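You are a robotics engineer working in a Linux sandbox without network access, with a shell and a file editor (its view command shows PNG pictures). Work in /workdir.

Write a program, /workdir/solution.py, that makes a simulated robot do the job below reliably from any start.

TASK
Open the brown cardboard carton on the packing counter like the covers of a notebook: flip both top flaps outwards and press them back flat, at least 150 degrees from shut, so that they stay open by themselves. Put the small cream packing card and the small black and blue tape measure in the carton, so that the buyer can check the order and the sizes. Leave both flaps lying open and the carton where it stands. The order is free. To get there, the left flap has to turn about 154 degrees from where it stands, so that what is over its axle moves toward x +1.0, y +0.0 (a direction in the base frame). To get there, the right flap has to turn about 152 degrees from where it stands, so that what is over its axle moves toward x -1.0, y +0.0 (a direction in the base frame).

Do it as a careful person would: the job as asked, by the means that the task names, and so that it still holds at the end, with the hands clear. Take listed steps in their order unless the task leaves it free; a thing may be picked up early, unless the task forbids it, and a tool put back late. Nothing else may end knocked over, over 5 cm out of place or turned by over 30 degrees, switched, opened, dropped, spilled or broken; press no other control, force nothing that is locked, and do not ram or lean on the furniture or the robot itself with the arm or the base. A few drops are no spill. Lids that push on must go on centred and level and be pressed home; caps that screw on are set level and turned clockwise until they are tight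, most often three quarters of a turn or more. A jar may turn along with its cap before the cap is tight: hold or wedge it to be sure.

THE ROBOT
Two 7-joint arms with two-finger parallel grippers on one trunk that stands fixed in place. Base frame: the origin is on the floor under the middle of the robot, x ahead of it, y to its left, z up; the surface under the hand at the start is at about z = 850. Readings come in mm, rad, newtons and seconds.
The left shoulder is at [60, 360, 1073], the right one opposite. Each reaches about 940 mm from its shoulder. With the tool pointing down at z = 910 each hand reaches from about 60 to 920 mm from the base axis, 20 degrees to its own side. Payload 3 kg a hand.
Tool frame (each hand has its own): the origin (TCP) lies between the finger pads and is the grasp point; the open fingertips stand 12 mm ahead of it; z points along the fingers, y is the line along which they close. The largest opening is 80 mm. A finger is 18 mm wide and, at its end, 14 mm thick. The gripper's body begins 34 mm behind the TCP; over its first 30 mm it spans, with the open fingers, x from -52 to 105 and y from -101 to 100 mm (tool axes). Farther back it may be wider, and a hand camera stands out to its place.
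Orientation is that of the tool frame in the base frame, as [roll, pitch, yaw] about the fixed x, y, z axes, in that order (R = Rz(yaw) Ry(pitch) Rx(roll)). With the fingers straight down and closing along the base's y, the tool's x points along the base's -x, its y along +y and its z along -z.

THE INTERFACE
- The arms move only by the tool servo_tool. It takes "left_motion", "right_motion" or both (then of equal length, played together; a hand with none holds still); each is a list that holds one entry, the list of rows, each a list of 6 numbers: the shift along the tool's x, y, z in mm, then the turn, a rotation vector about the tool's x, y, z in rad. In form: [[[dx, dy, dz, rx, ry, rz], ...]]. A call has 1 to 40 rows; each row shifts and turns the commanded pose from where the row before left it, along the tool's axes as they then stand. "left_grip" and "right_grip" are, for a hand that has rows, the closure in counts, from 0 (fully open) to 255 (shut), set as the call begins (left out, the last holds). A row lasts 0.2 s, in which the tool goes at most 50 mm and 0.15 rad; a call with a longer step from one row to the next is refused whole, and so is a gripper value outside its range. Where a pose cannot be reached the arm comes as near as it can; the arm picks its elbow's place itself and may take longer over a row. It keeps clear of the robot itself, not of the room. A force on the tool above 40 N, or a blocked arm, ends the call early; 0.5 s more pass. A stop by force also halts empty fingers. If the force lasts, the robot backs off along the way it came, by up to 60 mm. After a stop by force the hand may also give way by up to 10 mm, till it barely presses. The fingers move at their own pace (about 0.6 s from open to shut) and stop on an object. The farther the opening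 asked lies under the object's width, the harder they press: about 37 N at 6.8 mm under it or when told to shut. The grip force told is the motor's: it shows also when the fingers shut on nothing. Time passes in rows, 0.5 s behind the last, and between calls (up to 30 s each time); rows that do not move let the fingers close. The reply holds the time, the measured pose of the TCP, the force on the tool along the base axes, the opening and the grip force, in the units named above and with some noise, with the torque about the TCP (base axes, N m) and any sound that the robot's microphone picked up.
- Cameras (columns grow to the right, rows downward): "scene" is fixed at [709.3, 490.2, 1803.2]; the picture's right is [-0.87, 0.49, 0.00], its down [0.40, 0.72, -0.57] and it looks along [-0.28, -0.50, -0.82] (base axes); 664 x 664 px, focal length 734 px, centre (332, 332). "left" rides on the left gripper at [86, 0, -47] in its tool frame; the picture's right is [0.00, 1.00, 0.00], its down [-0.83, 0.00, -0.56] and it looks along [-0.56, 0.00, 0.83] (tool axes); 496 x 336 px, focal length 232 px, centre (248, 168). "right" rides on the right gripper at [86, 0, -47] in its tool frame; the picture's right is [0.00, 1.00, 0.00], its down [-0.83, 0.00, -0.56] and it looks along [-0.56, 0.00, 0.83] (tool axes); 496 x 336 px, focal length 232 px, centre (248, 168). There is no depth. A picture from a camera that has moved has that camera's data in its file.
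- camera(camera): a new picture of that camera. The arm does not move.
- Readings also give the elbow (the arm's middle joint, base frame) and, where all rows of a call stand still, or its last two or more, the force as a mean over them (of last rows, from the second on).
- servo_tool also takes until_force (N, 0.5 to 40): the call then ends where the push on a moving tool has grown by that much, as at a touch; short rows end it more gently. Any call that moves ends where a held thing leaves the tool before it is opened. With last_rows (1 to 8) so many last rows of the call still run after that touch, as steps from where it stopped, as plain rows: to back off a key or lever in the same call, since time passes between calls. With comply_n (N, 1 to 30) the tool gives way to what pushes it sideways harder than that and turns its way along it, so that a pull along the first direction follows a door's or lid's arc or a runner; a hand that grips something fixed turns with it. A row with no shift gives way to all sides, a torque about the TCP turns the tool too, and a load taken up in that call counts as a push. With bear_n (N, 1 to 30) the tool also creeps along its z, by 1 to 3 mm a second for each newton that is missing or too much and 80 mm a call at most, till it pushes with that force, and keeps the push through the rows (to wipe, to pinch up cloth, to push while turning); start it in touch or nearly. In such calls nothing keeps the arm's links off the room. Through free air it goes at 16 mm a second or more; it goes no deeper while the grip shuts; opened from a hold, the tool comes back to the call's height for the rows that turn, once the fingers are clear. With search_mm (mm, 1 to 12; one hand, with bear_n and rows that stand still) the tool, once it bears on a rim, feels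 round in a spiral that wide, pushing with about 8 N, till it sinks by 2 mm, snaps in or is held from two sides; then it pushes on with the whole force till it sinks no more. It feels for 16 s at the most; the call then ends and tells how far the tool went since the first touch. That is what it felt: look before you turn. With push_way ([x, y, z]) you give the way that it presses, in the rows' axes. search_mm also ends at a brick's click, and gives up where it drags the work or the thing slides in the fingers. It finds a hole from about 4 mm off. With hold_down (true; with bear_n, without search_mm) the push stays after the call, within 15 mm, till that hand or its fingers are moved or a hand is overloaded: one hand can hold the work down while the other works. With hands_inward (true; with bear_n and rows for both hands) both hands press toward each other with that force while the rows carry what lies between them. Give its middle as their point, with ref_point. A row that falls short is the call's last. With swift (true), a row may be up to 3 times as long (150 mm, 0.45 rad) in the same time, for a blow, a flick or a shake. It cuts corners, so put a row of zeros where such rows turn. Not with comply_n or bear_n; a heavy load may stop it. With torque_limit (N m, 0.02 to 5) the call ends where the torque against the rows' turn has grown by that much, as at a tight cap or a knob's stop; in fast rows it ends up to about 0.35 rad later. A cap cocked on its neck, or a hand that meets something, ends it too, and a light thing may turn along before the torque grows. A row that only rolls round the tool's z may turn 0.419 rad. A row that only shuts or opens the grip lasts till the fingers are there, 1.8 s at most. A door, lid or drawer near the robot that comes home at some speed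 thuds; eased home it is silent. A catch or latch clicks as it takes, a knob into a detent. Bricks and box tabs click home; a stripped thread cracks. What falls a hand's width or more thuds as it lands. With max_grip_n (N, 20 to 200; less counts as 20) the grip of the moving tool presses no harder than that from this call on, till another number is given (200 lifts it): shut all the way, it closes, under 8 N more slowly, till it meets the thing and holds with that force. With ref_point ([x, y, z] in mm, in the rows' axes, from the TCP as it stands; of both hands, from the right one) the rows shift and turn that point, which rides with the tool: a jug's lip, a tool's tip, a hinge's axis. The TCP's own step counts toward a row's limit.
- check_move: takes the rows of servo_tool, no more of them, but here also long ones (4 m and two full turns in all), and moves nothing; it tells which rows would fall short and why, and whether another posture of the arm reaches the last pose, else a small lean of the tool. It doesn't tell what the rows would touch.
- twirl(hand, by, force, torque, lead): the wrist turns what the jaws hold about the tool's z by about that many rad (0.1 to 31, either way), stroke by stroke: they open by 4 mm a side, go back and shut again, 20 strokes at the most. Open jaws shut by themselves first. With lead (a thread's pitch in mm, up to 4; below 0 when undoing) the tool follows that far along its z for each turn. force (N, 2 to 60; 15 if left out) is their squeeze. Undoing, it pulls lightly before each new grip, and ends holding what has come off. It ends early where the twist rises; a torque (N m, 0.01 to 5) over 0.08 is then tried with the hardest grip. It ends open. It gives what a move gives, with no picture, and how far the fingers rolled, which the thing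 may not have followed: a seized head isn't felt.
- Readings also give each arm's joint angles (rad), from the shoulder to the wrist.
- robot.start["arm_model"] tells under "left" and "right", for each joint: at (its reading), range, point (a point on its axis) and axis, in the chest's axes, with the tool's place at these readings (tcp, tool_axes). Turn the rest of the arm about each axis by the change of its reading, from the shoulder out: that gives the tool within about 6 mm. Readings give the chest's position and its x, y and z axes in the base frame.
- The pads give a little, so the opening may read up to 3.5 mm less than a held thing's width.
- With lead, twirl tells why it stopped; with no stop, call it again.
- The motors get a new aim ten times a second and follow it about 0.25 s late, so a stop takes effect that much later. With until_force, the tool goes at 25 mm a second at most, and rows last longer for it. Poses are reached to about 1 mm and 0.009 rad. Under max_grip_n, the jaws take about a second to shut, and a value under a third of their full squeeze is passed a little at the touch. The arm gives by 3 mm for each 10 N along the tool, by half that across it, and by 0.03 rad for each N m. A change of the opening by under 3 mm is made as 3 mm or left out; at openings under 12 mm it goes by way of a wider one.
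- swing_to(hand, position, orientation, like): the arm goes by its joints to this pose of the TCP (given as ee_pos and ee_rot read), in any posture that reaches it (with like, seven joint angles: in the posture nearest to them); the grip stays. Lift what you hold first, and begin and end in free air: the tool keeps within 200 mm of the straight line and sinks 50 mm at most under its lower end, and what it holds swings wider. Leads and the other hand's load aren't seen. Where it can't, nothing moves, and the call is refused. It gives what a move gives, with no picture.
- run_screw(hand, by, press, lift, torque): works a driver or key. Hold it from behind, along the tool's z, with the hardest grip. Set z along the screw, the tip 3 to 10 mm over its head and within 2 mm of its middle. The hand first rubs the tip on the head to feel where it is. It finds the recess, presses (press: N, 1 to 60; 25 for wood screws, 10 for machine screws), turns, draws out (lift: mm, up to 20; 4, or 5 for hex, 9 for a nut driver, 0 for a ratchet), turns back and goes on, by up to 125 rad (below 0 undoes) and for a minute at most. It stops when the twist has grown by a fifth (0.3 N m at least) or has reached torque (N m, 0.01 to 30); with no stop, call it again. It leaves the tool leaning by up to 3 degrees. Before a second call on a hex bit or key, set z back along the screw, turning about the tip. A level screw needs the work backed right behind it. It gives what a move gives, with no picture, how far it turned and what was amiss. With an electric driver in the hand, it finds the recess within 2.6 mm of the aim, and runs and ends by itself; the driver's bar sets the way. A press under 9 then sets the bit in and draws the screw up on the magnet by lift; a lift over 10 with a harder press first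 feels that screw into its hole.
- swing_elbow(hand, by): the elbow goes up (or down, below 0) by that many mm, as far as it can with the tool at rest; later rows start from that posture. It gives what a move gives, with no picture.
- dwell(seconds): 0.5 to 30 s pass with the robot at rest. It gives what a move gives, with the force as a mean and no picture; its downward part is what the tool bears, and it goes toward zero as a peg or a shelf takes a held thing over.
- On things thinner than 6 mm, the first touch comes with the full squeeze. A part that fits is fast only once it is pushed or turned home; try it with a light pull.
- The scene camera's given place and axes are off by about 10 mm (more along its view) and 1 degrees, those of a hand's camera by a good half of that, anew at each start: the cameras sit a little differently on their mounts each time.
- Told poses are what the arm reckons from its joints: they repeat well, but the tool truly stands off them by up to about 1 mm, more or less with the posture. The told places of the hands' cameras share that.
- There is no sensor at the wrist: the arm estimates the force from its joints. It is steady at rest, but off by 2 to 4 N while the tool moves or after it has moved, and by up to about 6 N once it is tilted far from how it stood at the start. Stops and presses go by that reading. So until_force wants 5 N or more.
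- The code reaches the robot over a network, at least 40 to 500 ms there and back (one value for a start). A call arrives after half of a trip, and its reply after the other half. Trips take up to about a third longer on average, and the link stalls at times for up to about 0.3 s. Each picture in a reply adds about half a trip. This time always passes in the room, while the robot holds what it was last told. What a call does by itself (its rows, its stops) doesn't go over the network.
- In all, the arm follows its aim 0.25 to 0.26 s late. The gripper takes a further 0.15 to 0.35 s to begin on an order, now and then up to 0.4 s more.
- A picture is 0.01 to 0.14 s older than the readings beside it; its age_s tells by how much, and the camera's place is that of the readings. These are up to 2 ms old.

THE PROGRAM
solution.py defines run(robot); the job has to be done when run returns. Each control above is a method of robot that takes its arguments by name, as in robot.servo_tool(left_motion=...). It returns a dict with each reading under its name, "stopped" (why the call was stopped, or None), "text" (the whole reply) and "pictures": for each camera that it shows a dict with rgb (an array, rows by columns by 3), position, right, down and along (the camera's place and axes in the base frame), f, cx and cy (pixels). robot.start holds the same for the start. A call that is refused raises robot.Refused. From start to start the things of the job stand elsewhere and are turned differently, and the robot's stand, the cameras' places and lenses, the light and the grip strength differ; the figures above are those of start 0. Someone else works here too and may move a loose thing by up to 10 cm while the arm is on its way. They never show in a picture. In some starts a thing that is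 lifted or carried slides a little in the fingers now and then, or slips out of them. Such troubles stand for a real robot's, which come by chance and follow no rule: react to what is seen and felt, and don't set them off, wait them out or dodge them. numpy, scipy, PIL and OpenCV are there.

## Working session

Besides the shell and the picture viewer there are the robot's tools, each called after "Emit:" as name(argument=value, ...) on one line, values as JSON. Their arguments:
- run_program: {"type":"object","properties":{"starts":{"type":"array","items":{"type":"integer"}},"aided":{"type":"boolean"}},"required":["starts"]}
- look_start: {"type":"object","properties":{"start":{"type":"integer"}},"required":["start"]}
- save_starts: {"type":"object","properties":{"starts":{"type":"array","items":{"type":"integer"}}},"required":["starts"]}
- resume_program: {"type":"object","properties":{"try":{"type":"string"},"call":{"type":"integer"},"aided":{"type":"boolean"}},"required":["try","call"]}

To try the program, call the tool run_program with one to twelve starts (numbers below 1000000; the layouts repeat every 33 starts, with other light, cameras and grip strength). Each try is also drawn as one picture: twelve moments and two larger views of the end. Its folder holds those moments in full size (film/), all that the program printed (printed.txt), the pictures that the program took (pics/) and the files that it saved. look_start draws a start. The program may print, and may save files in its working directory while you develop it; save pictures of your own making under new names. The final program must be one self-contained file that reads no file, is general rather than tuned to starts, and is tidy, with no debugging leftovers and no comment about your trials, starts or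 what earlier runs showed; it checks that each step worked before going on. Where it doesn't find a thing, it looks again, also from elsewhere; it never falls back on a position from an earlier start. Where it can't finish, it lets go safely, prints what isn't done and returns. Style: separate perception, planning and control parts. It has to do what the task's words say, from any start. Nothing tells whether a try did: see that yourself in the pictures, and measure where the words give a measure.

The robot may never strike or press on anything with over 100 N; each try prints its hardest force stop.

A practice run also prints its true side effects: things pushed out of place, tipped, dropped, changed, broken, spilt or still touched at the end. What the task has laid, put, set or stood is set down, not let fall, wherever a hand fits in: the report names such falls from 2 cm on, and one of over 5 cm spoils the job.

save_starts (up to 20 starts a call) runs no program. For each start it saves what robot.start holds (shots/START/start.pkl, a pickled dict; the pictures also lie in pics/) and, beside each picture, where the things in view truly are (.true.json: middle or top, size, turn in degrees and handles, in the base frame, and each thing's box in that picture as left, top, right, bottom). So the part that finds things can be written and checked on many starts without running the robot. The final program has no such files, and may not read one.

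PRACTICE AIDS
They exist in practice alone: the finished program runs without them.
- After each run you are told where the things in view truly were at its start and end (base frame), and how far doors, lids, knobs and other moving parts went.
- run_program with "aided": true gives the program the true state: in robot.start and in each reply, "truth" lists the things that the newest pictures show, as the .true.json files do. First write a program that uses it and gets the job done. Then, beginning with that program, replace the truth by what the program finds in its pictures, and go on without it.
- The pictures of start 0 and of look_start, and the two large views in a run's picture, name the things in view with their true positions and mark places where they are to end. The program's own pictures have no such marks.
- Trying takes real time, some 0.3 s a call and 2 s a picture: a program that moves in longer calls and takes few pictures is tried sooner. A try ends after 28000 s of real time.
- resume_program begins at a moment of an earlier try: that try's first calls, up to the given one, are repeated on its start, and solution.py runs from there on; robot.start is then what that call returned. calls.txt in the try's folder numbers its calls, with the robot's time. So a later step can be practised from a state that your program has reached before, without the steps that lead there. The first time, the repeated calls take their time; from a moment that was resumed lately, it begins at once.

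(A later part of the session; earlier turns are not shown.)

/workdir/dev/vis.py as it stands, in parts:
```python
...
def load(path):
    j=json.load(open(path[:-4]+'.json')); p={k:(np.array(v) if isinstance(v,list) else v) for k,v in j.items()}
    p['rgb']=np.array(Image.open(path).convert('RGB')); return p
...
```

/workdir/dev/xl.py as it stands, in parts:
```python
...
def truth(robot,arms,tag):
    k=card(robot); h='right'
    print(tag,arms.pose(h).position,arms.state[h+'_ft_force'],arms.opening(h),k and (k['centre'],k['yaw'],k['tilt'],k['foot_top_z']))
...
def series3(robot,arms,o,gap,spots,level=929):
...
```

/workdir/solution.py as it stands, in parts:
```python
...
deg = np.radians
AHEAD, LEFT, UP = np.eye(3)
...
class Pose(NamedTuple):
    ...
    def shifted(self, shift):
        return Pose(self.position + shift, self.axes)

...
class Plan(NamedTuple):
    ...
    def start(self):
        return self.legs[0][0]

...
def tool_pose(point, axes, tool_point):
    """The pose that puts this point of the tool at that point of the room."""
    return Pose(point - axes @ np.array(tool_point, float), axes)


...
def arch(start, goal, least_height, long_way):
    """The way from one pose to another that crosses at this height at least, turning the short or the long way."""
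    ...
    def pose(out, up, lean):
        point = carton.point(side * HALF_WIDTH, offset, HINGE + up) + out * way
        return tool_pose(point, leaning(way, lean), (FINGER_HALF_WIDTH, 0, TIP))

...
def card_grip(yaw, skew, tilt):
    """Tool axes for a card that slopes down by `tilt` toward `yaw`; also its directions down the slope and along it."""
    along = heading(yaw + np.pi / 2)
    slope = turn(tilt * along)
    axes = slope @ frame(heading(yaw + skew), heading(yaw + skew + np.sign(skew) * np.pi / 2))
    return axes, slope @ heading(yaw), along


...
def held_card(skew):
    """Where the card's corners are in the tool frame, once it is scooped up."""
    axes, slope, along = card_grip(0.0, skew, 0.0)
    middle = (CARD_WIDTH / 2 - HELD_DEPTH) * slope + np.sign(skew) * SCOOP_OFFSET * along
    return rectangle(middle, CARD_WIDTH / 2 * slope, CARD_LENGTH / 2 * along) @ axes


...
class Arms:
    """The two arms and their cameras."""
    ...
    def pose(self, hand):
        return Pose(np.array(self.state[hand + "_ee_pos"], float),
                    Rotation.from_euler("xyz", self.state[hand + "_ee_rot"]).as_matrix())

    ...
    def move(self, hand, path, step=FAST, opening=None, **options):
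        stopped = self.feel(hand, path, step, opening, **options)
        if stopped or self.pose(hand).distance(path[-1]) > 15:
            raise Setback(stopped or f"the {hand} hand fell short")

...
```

```bash
cd /workdir; cat dev/src/10_view.py dev/src/11_things.py dev/src/12_room.py
```

```text
# ======================================================================================
# Perception
# ======================================================================================

def sample(image, pixels):
    """The image's values at a two-dimensional array of pixels; 0 outside of it."""
    return cv2.remap(image, pixels.astype(np.float32), None, cv2.INTER_LINEAR)


def ramp(value, low, high):
    return np.clip((value - low) / (high - low), 0.0, 1.0).astype(np.float32)


class Lens(NamedTuple):
    """How a hand camera differs from its data: a shift and a turn in its axes, and its colour cast."""
    mount: np.ndarray = np.zeros(6)
    tint: np.ndarray = np.ones(3)


class View:
    """A hand camera's picture, with its colours scaled so that the counter's white is (1, 1, 1)."""

    def __init__(self, picture, hand, opening, lens):
        self.rgb = cv2.GaussianBlur(np.asarray(picture["rgb"], np.float32), (0, 0), 0.7)
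        self.hand, self.opening, self.focal = hand, opening, float(picture["f"])
        self.middle = np.array([picture["cx"], picture["cy"]]) - 0.5
        told_axes = np.column_stack([picture[name] for name in ("right", "down", "along")])
        self.told = Pose(np.array(picture["position"], float), Rotation.from_matrix(told_axes).as_matrix())
        self.clear = self._clear_of_fingers(opening)
        self.pale = self.rgb[(self.rgb.min(2) > np.maximum(0.7 * self.rgb.max(2), 70)) & (self.clear > 0)]
        self.white = np.percentile(self.pale.max(1), 60) if len(self.pale) > 3000 else 220.0
        self.mount(lens.mount)
        self.balance(lens.tint)

    def mount(self, mount):
        self.position = self.told.position + self.told.axes @ mount[:3]
        self.axes = self.told.axes @ turn(mount[3:])

    def balance(self, tint):
        self.colour = (self.rgb / (self.white * tint)).astype(np.float32)

    def _clear_of_fingers(self, opening):
        """1 where the picture shows the room, 0 where it may show the hand's own fingers."""
        clear = np.ones(self.rgb.shape[:2], np.float32)
        for side in (-1, 1):
            corners = np.array([(x, side * (opening / 2 + y), z) for x in (-16, 16)
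                                for y, z in ((-8, 17), (22, 17), (-8, -16), (40, -34), (-2, -34))])
            local = (corners - CAMERA_PLACE) @ CAMERA_AXES
            pixels = self.middle + self.focal * local[:, :2] / local[:, 2:]
            cv2.fillConvexPoly(clear, cv2.convexHull(pixels.astype(np.int32)), 0.0)
        return clear

    def without(self, hulls):
        """The same view, with what these convex bodies cover left out."""
        view = copy.copy(self)
        view.clear = self.clear.copy()
        for hull in hulls:
            pixels = np.clip(self.project(hull), -1e4, 1e4).astype(np.int32)
            cv2.fillConvexPoly(view.clear, cv2.convexHull(pixels), 0.0)
        return view

    def project(self, points):
        local = (points - self.position) @ self.axes
        return self.middle + self.focal * local[..., :2] / np.maximum(local[..., 2:], 1.0)

    def rays(self, pixels):
        flat = (pixels - self.middle) / self.focal
        return np.concatenate([flat, np.ones_like(flat[..., :1])], axis=-1) @ self.axes.T

    def on_level(self, pixels, z):
        rays = self.rays(pixels)
        return self.position + rays * (z - self.position[2]) / np.minimum(rays[..., 2:], -0.05)

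    def pixels_per_mm(self, point):
        return self.focal / np.linalg.norm(point - self.position)


def colour_cast(views):
    pale = np.concatenate([view.pale[view.pale.max(1) > 0.8 * view.white] for view in views])
    pale = pale[pale.max(1) < 250]
    if len(pale) < 1000:
        return np.ones(3)
    tint = np.median(pale / pale.max(1, keepdims=True), axis=0)
    return tint / tint.max()


def shared_features(views):
    """For each pair of views: both, and the pixels at which they show the same features."""
    sift = cv2.SIFT_create(contrastThreshold=0.015)
    features = []
    for view in views:
        keys, descriptors = sift.detectAndCompute(view.rgb.mean(2).astype(np.uint8), view.clear.astype(np.uint8))
        if len(keys) > 1:
            features.append((view, np.array([key.pt for key in keys]) - 0.25, descriptors))
    pairs = []
    for (view_a, pixels_a, marks_a), (view_b, pixels_b, marks_b) in itertools.combinations(features, 2):
        matches = cv2.BFMatcher().knnMatch(marks_a, marks_b, k=2)
        good = np.array([(a.queryIdx, a.trainIdx) for a, b in matches if a.distance < 0.75 * b.distance])
        if len(good) and np.linalg.norm(view_a.position - view_b.position) > 40:
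            pairs.append((view_a, view_b, pixels_a[good[:, 0]], pixels_b[good[:, 1]]))
    return pairs


def find_pads(views):
    """The pixel amid the dark pads of the shut fingers, which stay put while the room changes; or None."""
    brightest = np.max([view.rgb.mean(2) / view.white for view in views], axis=0)
    dark = ndimage.binary_opening((brightest < 0.5) & (views[0].clear == 0), iterations=5)
    expected = views[0].project(views[0].told.position + views[0].told.axes @ PADS)
    pixel = np.array(ndimage.center_of_mass(dark)[::-1]) if dark.any() else None
    return pixel if pixel is not None and np.linalg.norm(pixel - expected) < 40 else None


def calibrate(views):
    """Find both hands' lenses, and apply them to the views.

    The rays of shared features have to meet, and the finger pads have to show where they are.
    """
    pairs = shared_features(views)
    shut = [[view for view in views if view.hand == hand and view.opening < 2] for hand in HANDS]
    pads = [(some[0], pixel) for some in shut if len(some) > 2 and (pixel := find_pads(some)) is not None]
    spread = np.array([5.0] * 3 + [deg(0.5)] * 3)

    def mounts(scaled):
        return dict(zip(HANDS, scaled.reshape(2, 6) * spread))

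    def misses(scaled):
        for view in views:
            view.mount(mounts(scaled)[view.hand])
        result = [0.5 * scaled]
        for view, pixel in pads:
            result.append(np.tile(0.2 * (view.project(view.told.position + view.told.axes @ PADS) - pixel), 40))
        for a, b, pixels_a, pixels_b in pairs:
            rays_a, rays_b, base = a.rays(pixels_a), b.rays(pixels_b), b.position - a.position
            plane_a, plane_b = np.cross(base, rays_a), np.cross(base, rays_b)
            slope = np.hypot(np.linalg.norm(plane_a @ b.axes[:, :2], axis=1),
                             np.linalg.norm(plane_b @ a.axes[:, :2], axis=1))
            result.append(a.focal * np.sum(plane_a * rays_b, axis=1) / slope)
        return np.concatenate(result)

    scaled = np.zeros(12)
    for tolerance in (3.0, 1.0, 0.4):
        scaled = least_squares(misses, scaled, loss="cauchy", f_scale=tolerance).x
    lenses = {hand: Lens(mount, colour_cast([view for view in views if view.hand == hand]))
              for hand, mount in mounts(scaled).items()}
    for view in views:
        view.mount(lenses[view.hand].mount)
        view.balance(lenses[view.hand].tint)
    return lenses


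def warmth(view):
    """High on cardboard and on the card; linear in the colours, so that blur does not shift its edges."""
    return view.colour[..., 1] - view.colour[..., 2]


def pale_warmth(view):
    """High on the card; lower on a floor of the same hue."""
    return warmth(view) * ramp(view.colour[..., 1], 0.35, 0.7)


def cardboard(view):
    red, green, blue = np.moveaxis(view.colour, 2, 0)
    return ramp((red - blue) / (red + 0.12), 0.12, 0.5) * ramp((green - blue) / (red + 0.12), 0.02, 0.1)


def cream(view):
    red, green, blue = np.moveaxis(view.colour, 2, 0)
    yellow = ramp((green - blue) / (green + 0.05), 0.015, 0.06) * ramp(blue / (red + 0.01), 0.55, 0.7)
    return cv2.morphologyEx(yellow * ramp(green, 0.35, 0.55), cv2.MORPH_CLOSE, np.ones((5, 5)))


def black_or_blue(view):
    red, _, blue = np.moveaxis(view.colour, 2, 0)
    return ramp(red, 0.7, 0.2) * ramp((red - blue) / (red + 0.12), 0.35, 0.15)


def blueness(view):
    red, _, blue = np.moveaxis(view.colour, 2, 0)
    return ramp((blue - red) / (blue + 0.1), 0.15, 0.35)


def silhouette(view, hull):
    """Points along the outline of a convex body, as weights on its corners, and the outline's normals there."""
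    pixels = view.project(hull)
    ring = cv2.convexHull(pixels.astype(np.float32), returnPoints=False)[:, 0]
    corners, weights, normals = np.eye(len(hull)), [], []
    for i, j in zip(ring, np.roll(ring, -1)):
        fewest = np.sqrt(np.linalg.norm(hull[j] - hull[i]))
        count = int(np.clip(np.linalg.norm(pixels[j] - pixels[i]) / 8, fewest, 3 * fewest))
        part = (np.arange(count)[:, None] + 0.5) / count
        weights.append((1 - part) * corners[i] + part * corners[j])
        normals.append(np.tile(unit(pixels[j] - pixels[i] + 1e-9)[::-1] * [1, -1], (count, 1)))
    return np.concatenate(weights), np.concatenate(normals)


def across_outline(view, image, points, normals, steps):
    """The image at these steps (in pixels) out from each point of an outline, and which points are in view."""
    lines = view.project(points)[:, None] + normals[:, None] * steps[:, None]
    return sample(image, lines), sample(view.clear, lines).min(1) > 0.99


def stands_out(views, images, hull, margin, shifts=np.zeros((1, 3))):
    """For each shift of a body: by how much the images are higher just inside of its outline than just outside."""
    total, count = 0.0, 10
    for view, image in zip(views, images):
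        weights, normals = silhouette(view, hull)
        steps = np.array([-1, 1]) * max(margin * view.pixels_per_mm(hull.mean(0)), 2.0)
        points = (weights @ hull + shifts[:, None]).reshape(-1, 3)
        values, seen = across_outline(view, image, points, np.tile(normals, (len(shifts), 1)), steps)
        total = total + ((values[:, 0] - values[:, 1]) * seen).reshape(len(shifts), -1).sum(1)
        count = count + seen.reshape(len(shifts), -1).sum(1)
    return total / count


def edge_offsets(view, image, points, normals, reach):
    """How far out from each point the image falls off, whether it does, and whether the point is in view."""
    reach = np.ceil(max(reach * view.pixels_per_mm(points.mean(0)), 2.0))
    steps = np.arange(-reach - 2, reach + 2.1, 0.5)
    profile, seen = across_outline(view, image, points, normals, steps)
    fall = profile[:, :-8] - profile[:, 8:]
    best = np.argmax(fall * (1 - 0.2 * np.abs(steps[4:-4]) / reach), axis=1)
    window = profile[np.arange(len(points))[:, None], best[:, None] + np.arange(9)]
    drops = np.maximum(window[:, :-1] - window[:, 1:], 0) + 1e-6
    offsets = steps[best] + drops @ (np.arange(8) + 0.5) * 0.5 / drops.sum(1)
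    return offsets, seen & (window[:, 0] - window[:, -1] > np.maximum(0.35 * window[:, 0], 0.03)), seen


def fit_outline(views, images, guess, spreads, hulls_of, reaches):
    """Change the fields of `guess` that `spreads` names, till its outline lies on the images' edges.

    Gives the result and the share of its outline in view that lies on an edge.
    """
    first, spread = np.array([getattr(guess, name) for name in spreads]), np.array(list(spreads.values()))

    def model(scaled):
        return replace(guess, **dict(zip(spreads, first + scaled * spread)))

    def misses(scaled, targets):
        hulls = hulls_of(model(scaled))
        return np.concatenate([scaled] + [np.sum((view.project(weights @ hulls[part]) - pixels) * normals, axis=1)
                                          for view, part, weights, pixels, normals in targets])

    scaled = np.zeros(len(spreads))
    for reach in reaches:
        targets, in_view = [], 0
        for (view, image), (part, hull) in itertools.product(zip(views, images), enumerate(hulls_of(model(scaled)))):
            weights, normals = silhouette(view, hull)
            offsets, found, seen = edge_offsets(view, image, weights @ hull, normals, reach)
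            pixels = view.project(weights @ hull) + offsets[:, None] * normals
            targets.append((view, part, weights[found], pixels[found], normals[found]))
            in_view += seen.sum()
        scaled = least_squares(misses, scaled, args=(targets,), loss="cauchy", f_scale=reach / 5).x
    tolerance = max(1.5, 3.0 * max(view.pixels_per_mm(hulls_of(guess)[0].mean(0)) for view in views))
    return model(scaled), np.sum(np.abs(misses(scaled, targets)[len(spreads):]) < tolerance) / max(in_view, 30)


def level_grid(low, high, pitch, z):
    x, y = np.meshgrid(np.arange(low[0], high[0], pitch), np.arange(low[1], high[1], pitch), indexing="ij")
    return np.stack([x, y, np.full(x.shape, z)], axis=-1)


def blobs(views, images, low, high, z, least_width):
    """The patches that the images agree on at a height, each as x, y, short side, long side, yaw of the short side."""
    pitch = 3.0
    grid = level_grid(low, high, pitch, z)
    total, count = 0.0, 0.0
    for view, image in zip(views, images):
        pixels = view.project(grid)
        seen = sample(view.clear, pixels) > 0.99
        total, count = total + sample(image, pixels) * seen, count + seen
    mask = ndimage.binary_closing(total > 0.55 * np.maximum(count, 1), iterations=3)
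    labels, number = ndimage.label(ndimage.binary_opening(mask, iterations=int(least_width / pitch / 2)))
    result = []
    for label in range(1, number + 1):
        (x, y), (a, b), angle = cv2.minAreaRect(grid[labels == label][:, :2].astype(np.float32))
        result.append((x, y, min(a, b), max(a, b), folded(deg(angle) + (np.pi / 2 if a > b else 0))))
    return result


def best_fit(fits, least_support):
    thing, support = max(fits, key=lambda fit: fit[1], default=(None, 0.0))
    return thing if support > least_support else None


def brown_share(views, face):
    """How much of what the views show of a face looks like cardboard."""
    brown, seen = 3.0, 3.0
    for view in views:
        pixels = view.project(patch(face, 30.0)[None])
        clear = sample(view.clear, pixels)
        brown, seen = brown + np.sum(clear * (sample(cardboard(view), pixels) > 0.3)), seen + clear.sum()
    return brown / seen


def fit_carton(views, guess):
    """One view cannot tell the flaps' angles well, so it leaves them as they are."""
    images, spreads = [warmth(view) for view in views], {"x": 30, "y": 30, "yaw": 0.2}
    if len(views) > 1:
        spreads.update(plus_angle=0.3, minus_angle=0.3)
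        for side in (-1, 1):
            angles = np.append(guess.angle(side), deg(np.arange(0, 171, 5)))
            flaps = [guess.with_angle(side, angle).flap(side) for angle in angles]
            scores = np.concatenate([stands_out(views, images, flap, 8.0) for flap in flaps])
            if scores.max() > max(1.3 * scores[0], 0.08):
                guess = guess.with_angle(side, angles[scores.argmax()])
    carton, support = fit_outline(views, images, guess, spreads, lambda carton: carton.hulls()[1:], (16, 8, 4, 4))
    return carton, support * min(0.6, *(brown_share(views, carton.flap(side)) for side in (-1, 1))) / 0.6


def brown_patches(views):
    patches = blobs(views, [cardboard(view) for view in views], (100, -700), (1150, 800), HINGE + 8, 40)
    return sorted((patch for patch in patches if patch[3] > 250), key=lambda patch: -patch[2] * patch[3])


def find_carton(views, last=None):
    """The carton with its flaps' angles: near where it was last seen, or else wherever it stands."""
    carton = best_fit([fit_carton(views, last)], 0.55) if last else None
    if carton or len(views) < 2:
        return carton
    guesses = []
    for x, y, _, _, yaw in brown_patches(views):
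        yaws = (last.yaw, last.yaw + folded(yaw - last.yaw)) if last else (yaw,)
        shifts = np.arange(-1.5, 1.6, 0.25) * FLAP_WIDTH if last else (0,)
        guesses += [Carton(*(np.array([x, y]) + shift * heading(yaw)[:2]), yaw, 0.2, 0.2)
                    for yaw, shift in itertools.product(yaws, shifts)]
    return best_fit([fit_carton(views, guess) for guess in guesses], 0.55)


def places(views, scene):
    """Where a loose thing may lie, as views, corners and height: in or on the carton, and on the counter."""
    middle = scene.carton.middle[:2]
    around = [view.without(scene.carton.hulls()) for view in views]
    return [(views, middle - 300, middle + 300, SHIRTS), (around, (scene.edge, -900), (scene.wall, 900), TOP)]


def fit_card(views, guess):
    images = [cv2.morphologyEx(pale_warmth(view), cv2.MORPH_CLOSE, np.ones((5, 5))) for view in views]
    spreads = {"x": 30, "y": 30, "yaw": 0.3}
    card, support = fit_outline(views, images, guess, spreads, lambda card: [card.hull()], (18, 9, 4, 4))
    return replace(card, yaw=folded(card.yaw)), support


def search_card(views, scene):
    images = [cream(view) for view in views]
    for some, low, high, level in places(views, scene):
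        for x, y, short, long, yaw in blobs(some, images, low, high, level, 25):
            guess = Card(x, y, yaw, level)
            if 70 < long < 170 and short < 110 and (level == SHIRTS) == scene.carton.holds(guess):
                yield fit_card(some, guess)


def find_card(views, scene, last=None):
    """The card: near where it is expected, or else wherever it lies, even if glare hides it in most of the views."""
    return (last and best_fit([fit_card(views, last)], 0.6)
            or best_fit(search_card(views, scene), 0.5)
            or best_fit([fit for view in views for fit in search_card([view], scene)], 0.65))


def fit_tape(views, images, guess):
    return fit_outline(views, images, guess, {"x": 30, "y": 30, "yaw": 0.5}, lambda tape: [tape.hull()], (8, 5, 4, 4))


def shows_blue(views, tape):
    points = tape.middle + (tape.hull() - tape.middle) * np.linspace(0.1, 1, 10)[:, None, None]
    return max(sample(blueness(view), view.project(points)).mean() for view in views) > 0.02


def best_outline(views, images, seed):
    """The place near a seed, and the yaw, at which the tape measure's outline stands out the most."""
    shifts = level_grid((-30, -30), (31, 31), 5.0, 0.0).reshape(-1, 3)
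    tapes = [replace(seed, yaw=yaw) for yaw in deg(np.arange(0, 180 if seed.upright else 360, 15))]
    scores = np.array([stands_out(views, images, tape.hull(), 5.0, shifts) for tape in tapes])
    tape, shift = np.unravel_index(scores.argmax(), scores.shape)
    return replace(tapes[tape], x=seed.x + shifts[shift, 0], y=seed.y + shifts[shift, 1])


def find_tape(views, scene, last=None):
    """The tape measure: near where it is expected, or else wherever it stands or lies."""
    images, found = [black_or_blue(view) for view in views], []
    solid = [ramp(image, 0.1, 0.7) for image in images]

    def showing(tape, masked):
        return [part if scene.carton.may_hide(tape.middle, view.position) else view for view, part in zip(views, masked)]

    for masked, low, high, level in places(views, scene):
        seeds = []
        for upright in (True, False):
            patches = blobs(masked, solid, low, high, Tape(0, 0, 0, level, upright).middle[2], 15)
            seeds += [Tape(x, y, yaw, level, upright) for x, y, _, long, yaw in patches if 35 < long < 130]
        seeds = [seed for seed in seeds if shows_blue(masked, seed)]
        if last and last.level == level:
            if tape := best_fit([fit_tape(showing(last, masked), images, last)], 0.8):
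                return tape
            seeds += [replace(last, upright=upright) for upright in (True, False)]
        for seed in seeds:
            some = showing(seed, masked)
            tape, support = fit_tape(some, images, best_outline(some, images, seed))
            found.append((tape, support * stands_out(some, images, tape.hull(), 4.0)[0]))
    return best_fit(found, 0.22)


FINDERS = {"carton": lambda views, scene, last: find_carton(views, last), "tape": find_tape, "card": find_card}


def find_counter(views):
    """The x of the counter's front edge and of the wall behind it, or None."""
    pitch = 2.0
    grid = level_grid((150, -650), (1250, 500), pitch, TOP)
    steps, ridges = [], []
    for view in views:
        pixels = view.project(grid)
        seen = ndimage.minimum_filter1d(sample(view.clear, pixels), 15, axis=0) > 0.99
        level = np.log(sample(view.colour.mean(2), pixels) + 0.1)
        step = ndimage.gaussian_filter1d(level, 1.0, axis=0, order=1)
        ridge = ndimage.gaussian_filter1d(level, 2.0, axis=0, order=2)
        steps.append(np.where(seen, np.clip(step, -0.03, 0.03), np.nan))
        ridges.append(np.where(seen, np.clip(ridge, -0.004, 0.004), np.nan))
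    x = grid[:, 0, 0]

    def profile(images):
        stack = np.concatenate(images, axis=1)
        return np.nansum(stack, axis=1) / (np.isfinite(stack).sum(1) + 100)

    front = profile(steps) * (x < 650)
    if front.max() < 0.008:
        return None
    near = np.abs(x - x[front.argmax()]) <= 3 * pitch
    edge = np.average(x[near], weights=np.maximum(front[near] - 0.5 * front.max(), 0))
    return edge, x[np.argmax(profile(ridges) * (x > edge + 400))]


def agreement(views, images, grid):
    """How well the fine detail of the images matches at each point of a level grid."""
    total, own, count = 0.0, 0.0, 0.0
    for view, image in zip(views, images):
        pixels = view.project(grid)
        seen = cv2.blur(sample(view.clear, pixels), (9, 9)) > 0.99
        detail = sample(image, pixels)
        detail -= cv2.blur(detail, (7, 7))
        detail *= (seen / np.sqrt(cv2.blur((detail ** 2).sum(2), (7, 7)) + 0.02 ** 2))[..., None]
        total, own, count = total + detail, own + (detail ** 2).sum(2), count + seen
    shared = cv2.blur((total ** 2).sum(2) - own, (7, 7)) / np.maximum(count * (count - 1), 1)
    return np.where(count >= 3, shared - 0.6 / np.maximum(count, 1), 0).astype(np.float32)


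def find_clutter(views, edge, wall):
    """Points on what stands on the counter: where the views agree, and most see nothing better along their rays."""
    pitch, low = 3.0, np.array([edge + 10, -750])
    floor = np.array([(x, y, TOP) for x in (edge - 250, edge + 4) for y in (-250, 250)])
    views = [view.without([floor + (view.position[1] + y) * LEFT for y in (-450, 0, 450)]) for view in views]
    grids = [level_grid(low, (wall - 20, 800), pitch, z) for z in TOP + np.arange(0, 250, 8.0)]
    images = [np.log(view.colour + 0.15) @ np.array([[0.33, 0.7], [0.33, 0], [0.33, -0.7]], np.float32) for view in views]
    scores = [agreement(views, images, grid) for grid in grids]
    points = np.concatenate([grid[score > 0.2] for grid, score in zip(grids, scores)])
    values = np.concatenate([score[score > 0.2] for score in scores])
    votes = np.zeros(len(points))
    for view in views:
        rows, columns = view.clear.shape
        pixels = np.mgrid[:columns:2, :rows:2].T
        best = np.max([sample(score, (view.on_level(pixels, grid[0, 0, 2])[..., 1::-1] - low[::-1]) / pitch)
                       for grid, score in zip(grids, scores)], axis=0)
        at = (view.project(points) / 2).T[::-1]
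        rival = ndimage.map_coordinates(best * view.clear[::2, ::2], at, order=1)
        votes += (rival > 0) * np.where(values > 0.85 * rival, 1.0, -2.0)
    points = points[(votes > 0) & (points[:, 2] > TOP + 10)]
    return points[cKDTree(points).query_ball_point(points, 14.0, return_length=True) >= 18]


def find_marks(views, edge, wall):
    """Points where most views show detail on the plain counter, as on things too low to count as clutter."""
    grid, count, marked = level_grid((edge + 14, -800), (wall - 20, 800), 3.0, TOP + 2), 0, 0
    for view in views:
        pixels = view.project(grid)
        seen = cv2.blur(sample(view.clear, pixels), (7, 7)) > 0.99
        slope = ndimage.gaussian_gradient_magnitude(np.log(sample(view.colour.mean(2), pixels) + 0.1), 1.0)
        count, marked = count + seen, marked + (seen & (slope > 0.025))
    return grid[::2, ::2][(marked > 0.65 * np.maximum(count, 2))[::2, ::2]]


def foreign(points, scene):
    """The points that belong to none of the things of the job."""
    other = np.any(np.abs(scene.carton.local(points)) > np.array([HALF_WIDTH, HALF_LENGTH]) + 22, axis=1)
    if scene.tape:
        other &= np.linalg.norm((points - scene.tape.middle)[:, :2], axis=1) > 52
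    if scene.card:
        other &= scene.card.gaps(points) > 10
    return points[other]


def columns_under(points):
    tops = {}
    for x, y, z in points:
        cell = (round(x / 12) * 12, round(y / 12) * 12)
        tops[cell] = max(z, tops.get(cell, TOP))
    return np.array([(x, y, z) for (x, y), top in tops.items() for z in np.arange(top, TOP, -25)]).reshape(-1, 3)
```

```bash
cd /workdir; grep -n "put_card" -A200 runs/024_start12/log.txt | grep -n "#12[0-9]\|#13[0-9]\|#14[0-9]\|card before\|card after\|plan" | tail -24 | cut -c1-200; cat runs/03[2-6]_start12/printed.txt | cut -c1-170 | head -70
```

```text
56:115-      #120 183.0 r 4 [ 479.8 -469.9  884.7] F [0.1, 0.4, 2.6] w 79.9 q [ 0.   0.3 -0.2  2.2 -0.1  1.2 -0.2] ez 1358.9 
57:116-      #121 184.5 r 4 [ 479.4 -470.3  869.2] F [-0.7, 1.0, 3.7] w 79.9 q [ 0.   0.3 -0.2  2.2 -0.1  1.1 -0.2] ez 1354.1 
59:118-      #123 186.8 r 6 [ 479.8 -470.4  865.2] F [-1.3, 0.9, 4.5] w 79.9 q [ 0.   0.3 -0.2  2.2 -0.   1.1 -0.2] ez 1352.0 
60:119-      #124 187.7 r 1 [ 474.6 -470.5  865. ] F [1.2, 0.8, 4.8] w 79.9 q [ 0.   0.3 -0.2  2.3 -0.1  1.1 -0.2] ez 1354.0 
61:120-      #125 189.4 r 5 [ 473.4 -469.2  969.1] F [-1.0, 0.9, -0.9] w 79.9 q [ 0.   0.1 -0.2  2.2 -0.1  1.4 -0.2] ez 1381.1 
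63:122-    plan right [ 414.6 -526.8  939.4] z [0.71, 0.5, -0.5] cost 27 room 22 open 80 0.6s
64:123-      #128 194.3 r 18 [ 414.4 -526.9  939.4] F [-4.1, 1.0, -1.2] w 79.9 q [-0.2 -0.2 -0.6  2.8  1.4  0.9 -0.6] ez 1396.0 
66:125-      #130 199.8 r 14 [ 449.  -496.4  869.2] F [-4.6, -1.5, -3.1] w 79.9 q [-0.1  0.1 -0.5  2.7  1.7  1.  -0.8] ez 1378.0 
67:126-      #131 201.5 r 5 [ 448.2 -496.9  890.7] F [-3.4, -0.6, -3.2] w 79.9 q [-0.1  0.  -0.5  2.7  1.6  1.  -0.8] ez 1385.9 
68:127-      #132 203.4 r 3 [ 448.2 -497.   890.7] F [-3.2, -0.8, -3.1] w 0.3 q [-0.1  0.  -0.5  2.7  1.6  1.  -0.8] ez 1386.2 
69:128-      #133 204.6 r 2 [ 454.9 -496.3  906.5] F [-3.5, 0.5, -3.5] w 0.3 q [-0.1 -0.  -0.5  2.7  1.6  1.  -0.7] ez 1390.0 
71:130-      #135 207.5 r 5 [ 547.  -496.9  966. ] F [-4.4, -0.4, -2.9] w 0.3 q [-0.   0.  -0.4  2.5  1.6  0.9 -0.5] ez 1389.0 
72:131-    plan right [ 680.7  -26.7 1058.4] z [0.6, 0.28, -0.75] cost 52 room 19 open 80 2.3s
73:132-      #137 215.8 r 28 [ 683.2  -26.7 1058.6] F [-3.9, 0.1, -1.0] w 0.3 q [ 1.3  0.4 -0.8  2.   0.8  0.2  1.8] ez 1342.0 
74:133-      #138 217.5 r 5 [680.8 -27.6 998.8] F [-2.5, 0.0, -0.5] w 0.3 q [ 1.1  0.5 -0.5  2.   0.9  0.1  1.6] ez 1325.0 
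75:134-      #139 221.5 r 16 [679.3 -26.  984.1] F [-3.7, 0.4, 3.0] w 0.3 q [ 1.   0.5 -0.5  2.   1.   0.   1.6] ez 1320.0 
76:135-      #140 222.9 r 3 [680.3 -27.  985. ] F [-3.9, 0.1, 0.1] w 0.3 q [ 1.1  0.5 -0.5  2.   1.   0.1  1.6] ez 1320.0 
77:136-    card before [702.0, -9.0, 963.0] 60 [928.0, 998.0]
78:137-      #141 225.3 r 3 [679.6 -27.3 985.3] F [-3.6, 0.0, -1.2] w 79.9 q [ 1.1  0.5 -0.5  2.   1.   0.   1.6] ez 1321.1 
79:138-    card after [740.0, 20.0, 930.0] 1 [929.0, 931.0]
80:139-      #142 227.8 r 7 [654.3 -14.6 977.8] F [-2.5, -0.4, -1.0] w 79.9 q [ 1.1  0.5 -0.5  2.   1.  -0.   1.6] ez 1325.0 
81:140-      #143 229.8 r 3 [ 654.   -14.8 1086.2] F [-2.9, -0.3, -0.8] w 79.9 q [ 1.6  0.4 -1.   2.   0.7  0.2  1.9] ez 1353.1 
82:141-      #145 236.0 r 26 [ 532.3 -335.5 1297.4] F [-0.1, 0.9, -0.2] w 79.9 q [ 1.5 -0.7 -1.   1.7 -0.5  1.7 -0.5] ez 1351.1 
83:142-      #146 238.1 r 3 [ 532.3 -335.2 1297.4] F [-0.2, 1.1, -0.3] w 0.0 q [ 1.5 -0.7 -1.   1.7 -0.5  1.7 -0.5] ez 1351.1 
start [680.  -26.8 985.1] [-3.5, -0.4, -0.6] 14.2 ([702.0, -13.0, 958.0], -109.0, 50, [929.0, 988.0])
w 0.3 d 31 [927.0, 1016.0] -> n -3 s 14 side 2 yaw 5.0 48 [929.0, 986.0]
w 0.3 d 33 [927.0, 1021.0] -> n -7 s 18 side 8 yaw 15.0 42 [929.0, 981.0]
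w 0.3 d 28 [923.0, 1020.0] -> n 1 s 48 side 35 yaw 0.0 0 [929.0, 931.0]
start [ 546.9 -497.   966. ] [-4.4, -0.4, -2.9] 0.3 ([567.0, -470.0, 952.0], -88.0, 35, [928.0, 975.0])
w 0.3 d 13 [853.0, 923.0] -> n -3 s 5 side 0 yaw 0.0 56 [850.0, 913.0]
w 0.3 d 14 [851.0, 918.0] -> n -4 s 2 side -0 yaw 0.0 55 [850.0, 912.0]
w 0.3 d 14 [851.0, 919.0] -> n -4 s 2 side -0 yaw 0.0 55 [850.0, 913.0]
w 0.3 d 14 [851.0, 918.0] -> n -4 s 2 side -0 yaw 0.0 55 [850.0, 913.0]
w 0.3 d 14 [852.0, 919.0] -> n -4 s 2 side -0 yaw 0.0 56 [850.0, 913.0]
w 0.3 d 15 [852.0, 919.0] -> n -5 s 2 side -0 yaw 0.0 56 [850.0, 913.0]
w 0.3 d 13 [852.0, 918.0] -> n -4 s 1 side -0 yaw 0.0 56 [850.0, 913.0]
w 0.3 d 13 [853.0, 919.0] -> n -4 s 2 side -0 yaw 1.0 56 [850.0, 913.0]
w 0.3 d 13 [852.0, 919.0] -> n -3 s 2 side -0 yaw 1.0 56 [850.0, 913.0]
w 0.3 d 12 [852.0, 919.0] -> n -3 s 2 side -0 yaw 1.0 56 [850.0, 913.0]
w 0.3 d 11 [852.0, 919.0] -> n -4 s 1 side -0 yaw 0.0 56 [850.0, 913.0]
w 0.3 d 10 [852.0, 919.0] -> n -3 s 2 side -0 yaw 0.0 56 [850.0, 913.0]
w 0.3 d 10 [852.0, 920.0] -> n -5 s 2 side -0 yaw 0.0 56 [850.0, 913.0]
w 0.3 d 9 [852.0, 919.0] -> n -4 s 2 side -0 yaw 0.0 56 [850.0, 913.0]
w 0.3 d 9 [852.0, 919.0] -> n -4 s 2 side -0 yaw 0.0 56 [850.0, 913.0]
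start [680.7 -27.6 998.8] [-2.5, 0.0, -0.5] 0.3 ([702.0, -9.0, 977.0], -113.0, 60, [941.0, 1012.0])
(-40, -20) w 0.3 d 13 [931.0, 1001.0] -> n 1 s 8 side -1 yaw -8.0 52 [929.0, 990.0]
(-36, -18) w 0.3 d 20 [932.0, 1002.0] -> n 9 s 19 side -9 yaw -10.0 43 [929.0, 982.0]
(-32, -16) w 0.0 d 1 [929.0, 1016.0] -> n 11 s 28 side -13 yaw 23.0 39 [929.0, 977.0]
(-28, -14) w 0.0 d -50 [929.0, 930.0] -> n 0 s 0 side 0 yaw 0.0 0 [929.0, 930.0]
{'name': 'bagged t-shirt', 'centre': [661.0, -38.0, 917.0], 'corners': [[502.0, 10.0, 909.0], [563.0, -174.0, 922.0], [824.0, -89.0, 908.0], [759.0, 99.0, 909.0]], 'top_z
(0, 0)
   [939.0, 1009.0] 60 [-2.33, -0.09, 0.05] [661.0, -38.0, 917.0] 930.0
   [935.0, 1006.0] 60 [-2.8, 0.67, -0.52] [661.0, -38.0, 917.0] 930.0
   [933.0, 1004.0] 60 [-2.62, 0.38, -0.59] [661.0, -38.0, 917.0] 930.0
   [932.0, 1002.0] 60 [-2.85, 0.15, -1.13] [661.0, -38.0, 917.0] 930.0
   [930.0, 1001.0] 60 [-3.0, 0.2, -0.73] [661.0, -38.0, 917.0] 930.0
   [928.0, 998.0] 60 [-2.93, 0.82, 0.71] [661.0, -39.0, 917.0] 930.0
(-20, -10)
   [938.0, 1009.0] 60 [-2.59, 1.77, -1.02] [661.0, -38.0, 917.0] 930.0
   [936.0, 1006.0] 60 [-2.55, 1.02, -1.63] [661.0, -38.0, 917.0] 930.0
   [934.0, 1005.0] 60 [-2.88, 0.91, -2.43] [661.0, -38.0, 917.0] 930.0
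   [931.0, 1001.0] 60 [-1.96, 1.12, -2.01] [661.0, -38.0, 917.0] 930.0
   [930.0, 1000.0] 60 [-2.19, 1.1, -1.51] [661.0, -38.0, 917.0] 930.0
   [927.0, 999.0] 61 [-3.18, 2.28, 0.28] [661.0, -39.0, 917.0] 930.0
(-40, -20)
   [938.0, 1010.0] 61 [-2.01, 0.66, -1.4] [661.0, -39.0, 917.0] 930.0
   [936.0, 1006.0] 60 [-1.99, 0.05, -1.91] [661.0, -39.0, 917.0] 930.0
   [934.0, 1005.0] 60 [-1.13, -0.02, -1.69] [661.0, -39.0, 917.0] 930.0
   [931.0, 1002.0] 61 [-1.87, 0.25, -0.98] [661.0, -39.0, 917.0] 930.0
   [930.0, 1001.0] 61 [-1.3, 0.29, -1.14] [661.0, -39.0, 917.0] 930.0
   [929.0, 999.0] 60 [-2.14, 0.61, -0.84] [661.0, -39.0, 917.0] 930.0
(-60, -30)
   [939.0, 1009.0] 60 [-1.32, 0.27, -0.92] [661.0, -39.0, 917.0] 930.0
   [935.0, 1006.0] 60 [-2.01, 0.5, -1.14] [661.0, -39.0, 917.0] 930.0
   [934.0, 1005.0] 61 [-1.44, 0.72, -1.37] [661.0, -39.0, 917.0] 930.0
   [931.0, 1002.0] 60 [-1.28, 0.73, -2.17] [661.0, -39.0, 917.0] 930.0
   [929.0, 1001.0] 61 [-2.02, 0.3, -2.07] [661.0, -39.0, 917.0] 930.0
   [928.0, 999.0] 60 [-2.56, 0.42, -1.67] [661.0, -39.0, 917.0] 930.0
before [680.2 -27.2 995.5] [-3.2, -0.1, -0.3] 0.3 ([702.0, -9.0, 974.0], -113.0, 60, [938.0, 1009.0])
14 [680.2 -27.3 995.6] [-3.3, 0.1, -0.3] 14.2 ([716.0, 8.0, 957.0], -103.0, 45, [929.0, 985.0])
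30 [680.2 -27.3 995.6] [-3.3, 0.0, -0.4] 30.4 ([705.0, 8.0, 930.0], -102.0, 0, [929.0, 930.0])
```

```bash
cd /workdir; cat > dev/x1.py <<'EOF'
def run(robot):
    arms=Arms(robot); h='right'; skew=deg(30)
    axes,_,_=card_grip(deg(55),1e-6,deg(40))
    corner=max(held_card(skew),key=lambda c:c[2]); print(corner)
    p=tool_pose(np.array([700.,30.,929.]),axes,corner)
    a=arms.pose(h)
    arms.move(h,arch(a,p.shifted(70*UP),1100,False),30.0)
    arms.move(h,[p.shifted(15*UP)],15.0)
    truth(robot,arms,'above'); print(arms.state[h+'_joint angles'])
    series3(robot,arms,14,2,[(0,0),(-8,-5),(-16,-10),(-24,-15),(-30,-5),(-20,0),(-10,5),(0,-20),(-10,-30),(-20,-30),(-30,-30),(-30,-20)])
EOF
cd dev; cat src/*.py xl.py x1.py > ../solution.py; cat kin.py | head -50; python3 - <<'EOF'
import pickle
s=pickle.load(open('/workdir/shots/12/start.pkl','rb'))
print(s['arm_model']['right'])
EOF
```

```text
import numpy as np, pickle
from lib import *
class Kin:
    def __init__(s,start,h):
        m=start['arm_model'][h]; o=np.array(start['chest position']); C=np.array(start['chest axes']).T
        s.at=np.array(m['at']); s.ax=np.array([unit(C@a) for a in m['axis']]); s.pt=np.array([o+C@p for p in m['point']])
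        s.lo,s.hi=np.array(m['range']).T; s.tcp=o+C@m['tcp']; s.R0=Rot.from_matrix(C@np.array(m['tool_axes']).T).as_matrix()
        s.K=np.array([[[0,-a[2],a[1]],[a[2],0,-a[0]],[-a[1],a[0],0]] for a in s.ax]); s.K2=s.K@s.K
    def fk(s,q):
        d=q-s.at; E=np.eye(3)+np.sin(d)[:,None,None]*s.K+(1-np.cos(d))[:,None,None]*s.K2
        R=np.eye(3); t=np.zeros(3); ax=np.empty((7,3)); pt=np.empty((7,3))
        for i in range(7):
            ax[i]=R@s.ax[i]; pt[i]=R@s.pt[i]+t
            R=R@E[i]; t=pt[i]-R@s.pt[i]
        return R@s.tcp+t,R@s.R0,ax,pt
    def ik(s,p,R,q,rest=None,n=60,m=0.05):
        q=q.copy()
        for i in range(n):
            P,Q,ax,pt=s.fk(q); e=np.r_[(p-P)/300,Rot.from_matrix(R@Q.T).as_rotvec()]
            J=np.r_[np.cross(ax,P-pt).T/300,ax.T]
            Ji=J.T@np.linalg.inv(J@J.T+1e-3*np.eye(6)); dq=Ji@e
            if rest is not None and i<n-10:
                u=(q-(s.lo+s.hi)/2)/((s.hi-s.lo)/2)
                g=-0.5*u**7+0.05*(rest-q); dq+=g-Ji@J@g
            elif np.abs(e).max()<1e-3: break
            q=np.clip(q+dq*min(1,0.4/np.abs(dq).max()),s.lo+m,s.hi-m)
        return q,np.abs(e).max()<4e-3
def segdist(a,b,c,d):
    t=np.linspace(0,1,12)[:,None]; A=a+(b-a)*t; B=c+(d-c)*t
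    return np.linalg.norm(A[:,None]-B[None],axis=2).min()
{'at': [0.02932, -0.34662, 0.08046, 1.90206, 0.02897, 1.58528, 0.10524], 'range': [[-2.86234, 2.86234], [-1.72788, 1.72788], [-2.86234, 2.86234], [0.10472, 3.03687], [-2.86234, 2.86234], [-0.57596, 3.12414], [-3.64774, 2.07694]], 'point': [[60.0, -360.0, 0.0], [60.0, -360.0, 0.0], [-47.3, -363.2, 297.2], [29.8, -354.3, 325.1], [410.2, -311.7, 413.1], [410.2, -311.7, 413.1], [497.7, -302.3, 306.1]], 'axis': [[0.0, 0.0, 1.0], [-0.0294, 0.9996, 0.0], [-0.3396, -0.01, 0.9405], [-0.1049, 0.9941, -0.0273], [0.9943, 0.1053, 0.0144], [-0.1053, 0.9944, 0.0016], [-0.0002, 0.0016, -1.0]], 'slides': [False, False, False, False, False, False, False], 'tcp': [497.7, -302.1, 206.1], 'tool_axes': [[-1.0, -0.0002, 0.0002], [-0.0002, 1.0, 0.0016], [-0.0002, 0.0016, -1.0]]}
```

Emit:
resume_program(try="024_start12", call=135, aided=true)

```text
start 12: the program crashed; ended at 215 s after 2 calls; force stops 0; side effects: packing slip is still touched; tape measure is still touched; picture: runs/037_start12/film.png
truly, at the start (base frame, mm): left flap middle [684.0, -97.0, 952.0], turned to 10.8 degrees (shut 0.0, open 170.0); right flap middle [642.0, 20.0, 954.0], turned to 12.9 degrees (shut 0.0, open 170.0); packing card middle [560.0, -470.0, 850.0], turned -90.0 degrees; unsealed red-marked Brivenn t-shirt carton middle [663.0, -39.0, 895.0], turned 110.0 degrees; tape measure middle [706.0, 213.0, 883.0], turned 3.0 degrees; bagged t-shirt middle [660.0, -38.0, 917.0]
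truly, at the end (base frame, mm): left flap middle [724.0, -202.0, 954.0], turned to 166.4 degrees (shut 0.0, open 170.0); right flap middle [602.0, 125.0, 956.0], turned to 164.9 degrees (shut 0.0, open 170.0); packing card middle [712.0, -45.0, 1000.0], turned -71.0 degrees; unsealed red-marked Brivenn t-shirt carton middle [663.0, -38.0, 895.0], turned 110.0 degrees; tape measure middle [600.0, -131.0, 956.0], turned 16.0 degrees; bagged t-shirt middle [659.0, -39.0, 916.0]; bagged t-shirt middle [662.0, -38.0, 891.0]; bagged t-shirt middle [665.0, -38.0, 866.0]; lid middle [950.0, 50.0, 1060.0], turned -90.0 degrees; water bottle middle [950.0, 50.0, 956.0], turned -90.0 degrees; tape dispenser middle [960.0, -170.0, 886.0], turned -90.0 degrees; rubber stamp middle [730.0, -380.0, 889.0], turned -90.0 degrees; top packing counter drawer middle [663.0, 0.0, 662.0], slid to 0.0 (shut 0.0, open 488.0); tumbler middle [950.0, 170.0, 896.0], turned -90.0 degrees; ink pad middle [910.0, -370.0, 858.0], turned -90.0 degrees
truly, parts that move: left flap turns from 0 (shut) to 170 (open) degrees: 10.8 at the start, 10.8 to 166.4 on the way, 166.4 at the end; right flap turns from 0 (shut) to 170 (open) degrees: 12.9 at the start, 12.9 to 164.9 on the way, 164.9 at the end; cash box key turns from 0 (shut) to 90 (open) degrees: 0 at the start, 0 to 0 on the way, 0 at the end; cash box lid turns from 0 (shut) to 105 (open) degrees: -0 at the start, -0 to -0 on the way, -0 at the end; top packing counter drawer slides from 0 (shut) to 488 (open) mm: 0 at the start, 0 to 0 on the way, 0 at the end
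[ 43.5   0.  103.6]
Traceback (most recent call last):
  File "solution.py", line 1567, in run
    arms.move(h,[p.shifted(15*UP)],15.0)
    ~~~~~~~~~^^^^^^^^^^^^^^^^^^^^^^^^^^^
  File "solution.py", line 1204, in move
    raise Setback(stopped or f"the {hand} hand fell short")
<run_path>.Setback: the right hand fell short
```

```bash
cd /workdir; cat > dev/x1.py <<'EOF'
def run(robot):
    arms=Arms(robot); h='right'; skew=deg(30)
    axes,_,_=card_grip(deg(92),1e-6,deg(42))
    corner=max(held_card(skew),key=lambda c:c[2]); print(corner)
    p=tool_pose(np.array([670.,55.,929.]),axes,corner)
    a=arms.pose(h)
    arms.move(h,arch(a,p.shifted(70*UP),1100,False),30.0); print(arms.state[h+'_joint angles'])
    arms.move(h,[p.shifted(15*UP)],15.0)
    truth(robot,arms,'above'); print(arms.state[h+'_joint angles'])
    series3(robot,arms,14,2,[(0,0),(8,5),(16,10),(24,5),(30,-5),(20,0),(10,5),(0,10),(10,15),(20,15),(30,10),(30,0)])
EOF
cd dev; cat src/*.py xl.py x1.py > ../solution.py
```

```text
(no output)
```

Emit:
resume_program(try="024_start12", call=135, aided=true)

```text
start 12: the program ran to its end; ended at 312 s after 81 calls; force stops 0; side effects: packing card was let fall 2 cm into its place; picture: runs/038_start12/film.png
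truly, at the start (base frame, mm): left flap middle [684.0, -97.0, 952.0], turned to 10.8 degrees (shut 0.0, open 170.0); right flap middle [642.0, 20.0, 954.0], turned to 12.9 degrees (shut 0.0, open 170.0); packing card middle [560.0, -470.0, 850.0], turned -90.0 degrees; unsealed red-marked Brivenn t-shirt carton middle [663.0, -39.0, 895.0], turned 110.0 degrees; tape measure middle [706.0, 213.0, 883.0], turned 3.0 degrees; bagged t-shirt middle [660.0, -38.0, 917.0]
truly, at the end (base frame, mm): left flap middle [724.0, -202.0, 954.0], turned to 166.6 degrees (shut 0.0, open 170.0); right flap middle [603.0, 125.0, 956.0], turned to 165.2 degrees (shut 0.0, open 170.0); packing card middle [737.0, 52.0, 934.0], turned -3.0 degrees; unsealed red-marked Brivenn t-shirt carton middle [663.0, -38.0, 895.0], turned 110.0 degrees; tape measure middle [604.0, -124.0, 961.0], turned 21.0 degrees; bagged t-shirt middle [658.0, -35.0, 917.0]; bagged t-shirt middle [663.0, -37.0, 892.0]; bagged t-shirt middle [665.0, -37.0, 867.0]; water bottle middle [950.0, 50.0, 956.0], turned -90.0 degrees; lid middle [950.0, 50.0, 1060.0], turned -90.0 degrees; tumbler middle [950.0, 170.0, 896.0], turned -90.0 degrees; tape dispenser middle [960.0, -170.0, 886.0], turned -90.0 degrees; top packing counter drawer middle [663.0, 0.0, 662.0], slid to 0.0 (shut 0.0, open 488.0); rubber stamp middle [730.0, -380.0, 889.0], turned -90.0 degrees; pen pot middle [960.0, 310.0, 899.0], turned -90.0 degrees; ink pad middle [910.0, -370.0, 858.0], turned -90.0 degrees
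truly, parts that move: left flap turns from 0 (shut) to 170 (open) degrees: 10.8 at the start, 10.8 to 166.6 on the way, 166.6 at the end; right flap turns from 0 (shut) to 170 (open) degrees: 12.9 at the start, 12.9 to 165.2 on the way, 165.2 at the end; cash box key turns from 0 (shut) to 90 (open) degrees: 0 at the start, 0 to 0 on the way, 0 at the end; cash box lid turns from 0 (shut) to 105 (open) degrees: -0 at the start, -0 to -0 on the way, -0 at the end; top packing counter drawer slides from 0 (shut) to 488 (open) mm: 0 at the start, 0 to 0 on the way, 0 at the end
[ 43.5   0.  103.6]
[0.363, 0.506, -0.051, 1.511, 0.977, 1.082, -0.178]
above [ 717.3  -20.8 1013.8] [-3.6, -0.1, -0.3] 0.3 ([706.0, 5.0, 991.0], -19.0, 42, [948.0, 1034.0])
[0.354, 0.564, -0.031, 1.548, 1.004, 1.021, -0.264]
(0, 0) w 0.3 d 3 [931.0, 1017.0] -> n -8 s 12 side -10 yaw -5.0 52 [929.0, 990.0]
(8, 5) w 0.3 d 8 [931.0, 984.0] -> n -7 s -18 side -2 yaw -11.0 68 [929.0, 1000.0]
(16, 10) w 0.0 d 3 [931.0, 995.0] -> n -7 s 2 side -1 yaw -3.0 43 [929.0, 982.0]
(24, 5) w 0.0 d 5 [930.0, 991.0] -> n -6 s 2 side 0 yaw -3.0 42 [929.0, 981.0]
(30, -5) w 0.0 d 6 [932.0, 992.0] -> n -6 s 2 side 4 yaw -15.0 45 [928.0, 984.0]
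(20, 0) w 0.0 d 6 [931.0, 1000.0] -> n -8 s 5 side -2 yaw -4.0 45 [929.0, 984.0]
(10, 5) w 0.0 d 4 [931.0, 993.0] -> n -7 s 3 side 0 yaw -5.0 42 [929.0, 981.0]
(0, 10) w 0.0 d 6 [933.0, 996.0] -> n -7 s 5 side -1 yaw -2.0 43 [929.0, 982.0]
(10, 15) w 0.0 d 4 [931.0, 992.0] -> n 2 s 42 side 1 yaw -1.0 10 [922.0, 947.0]
```

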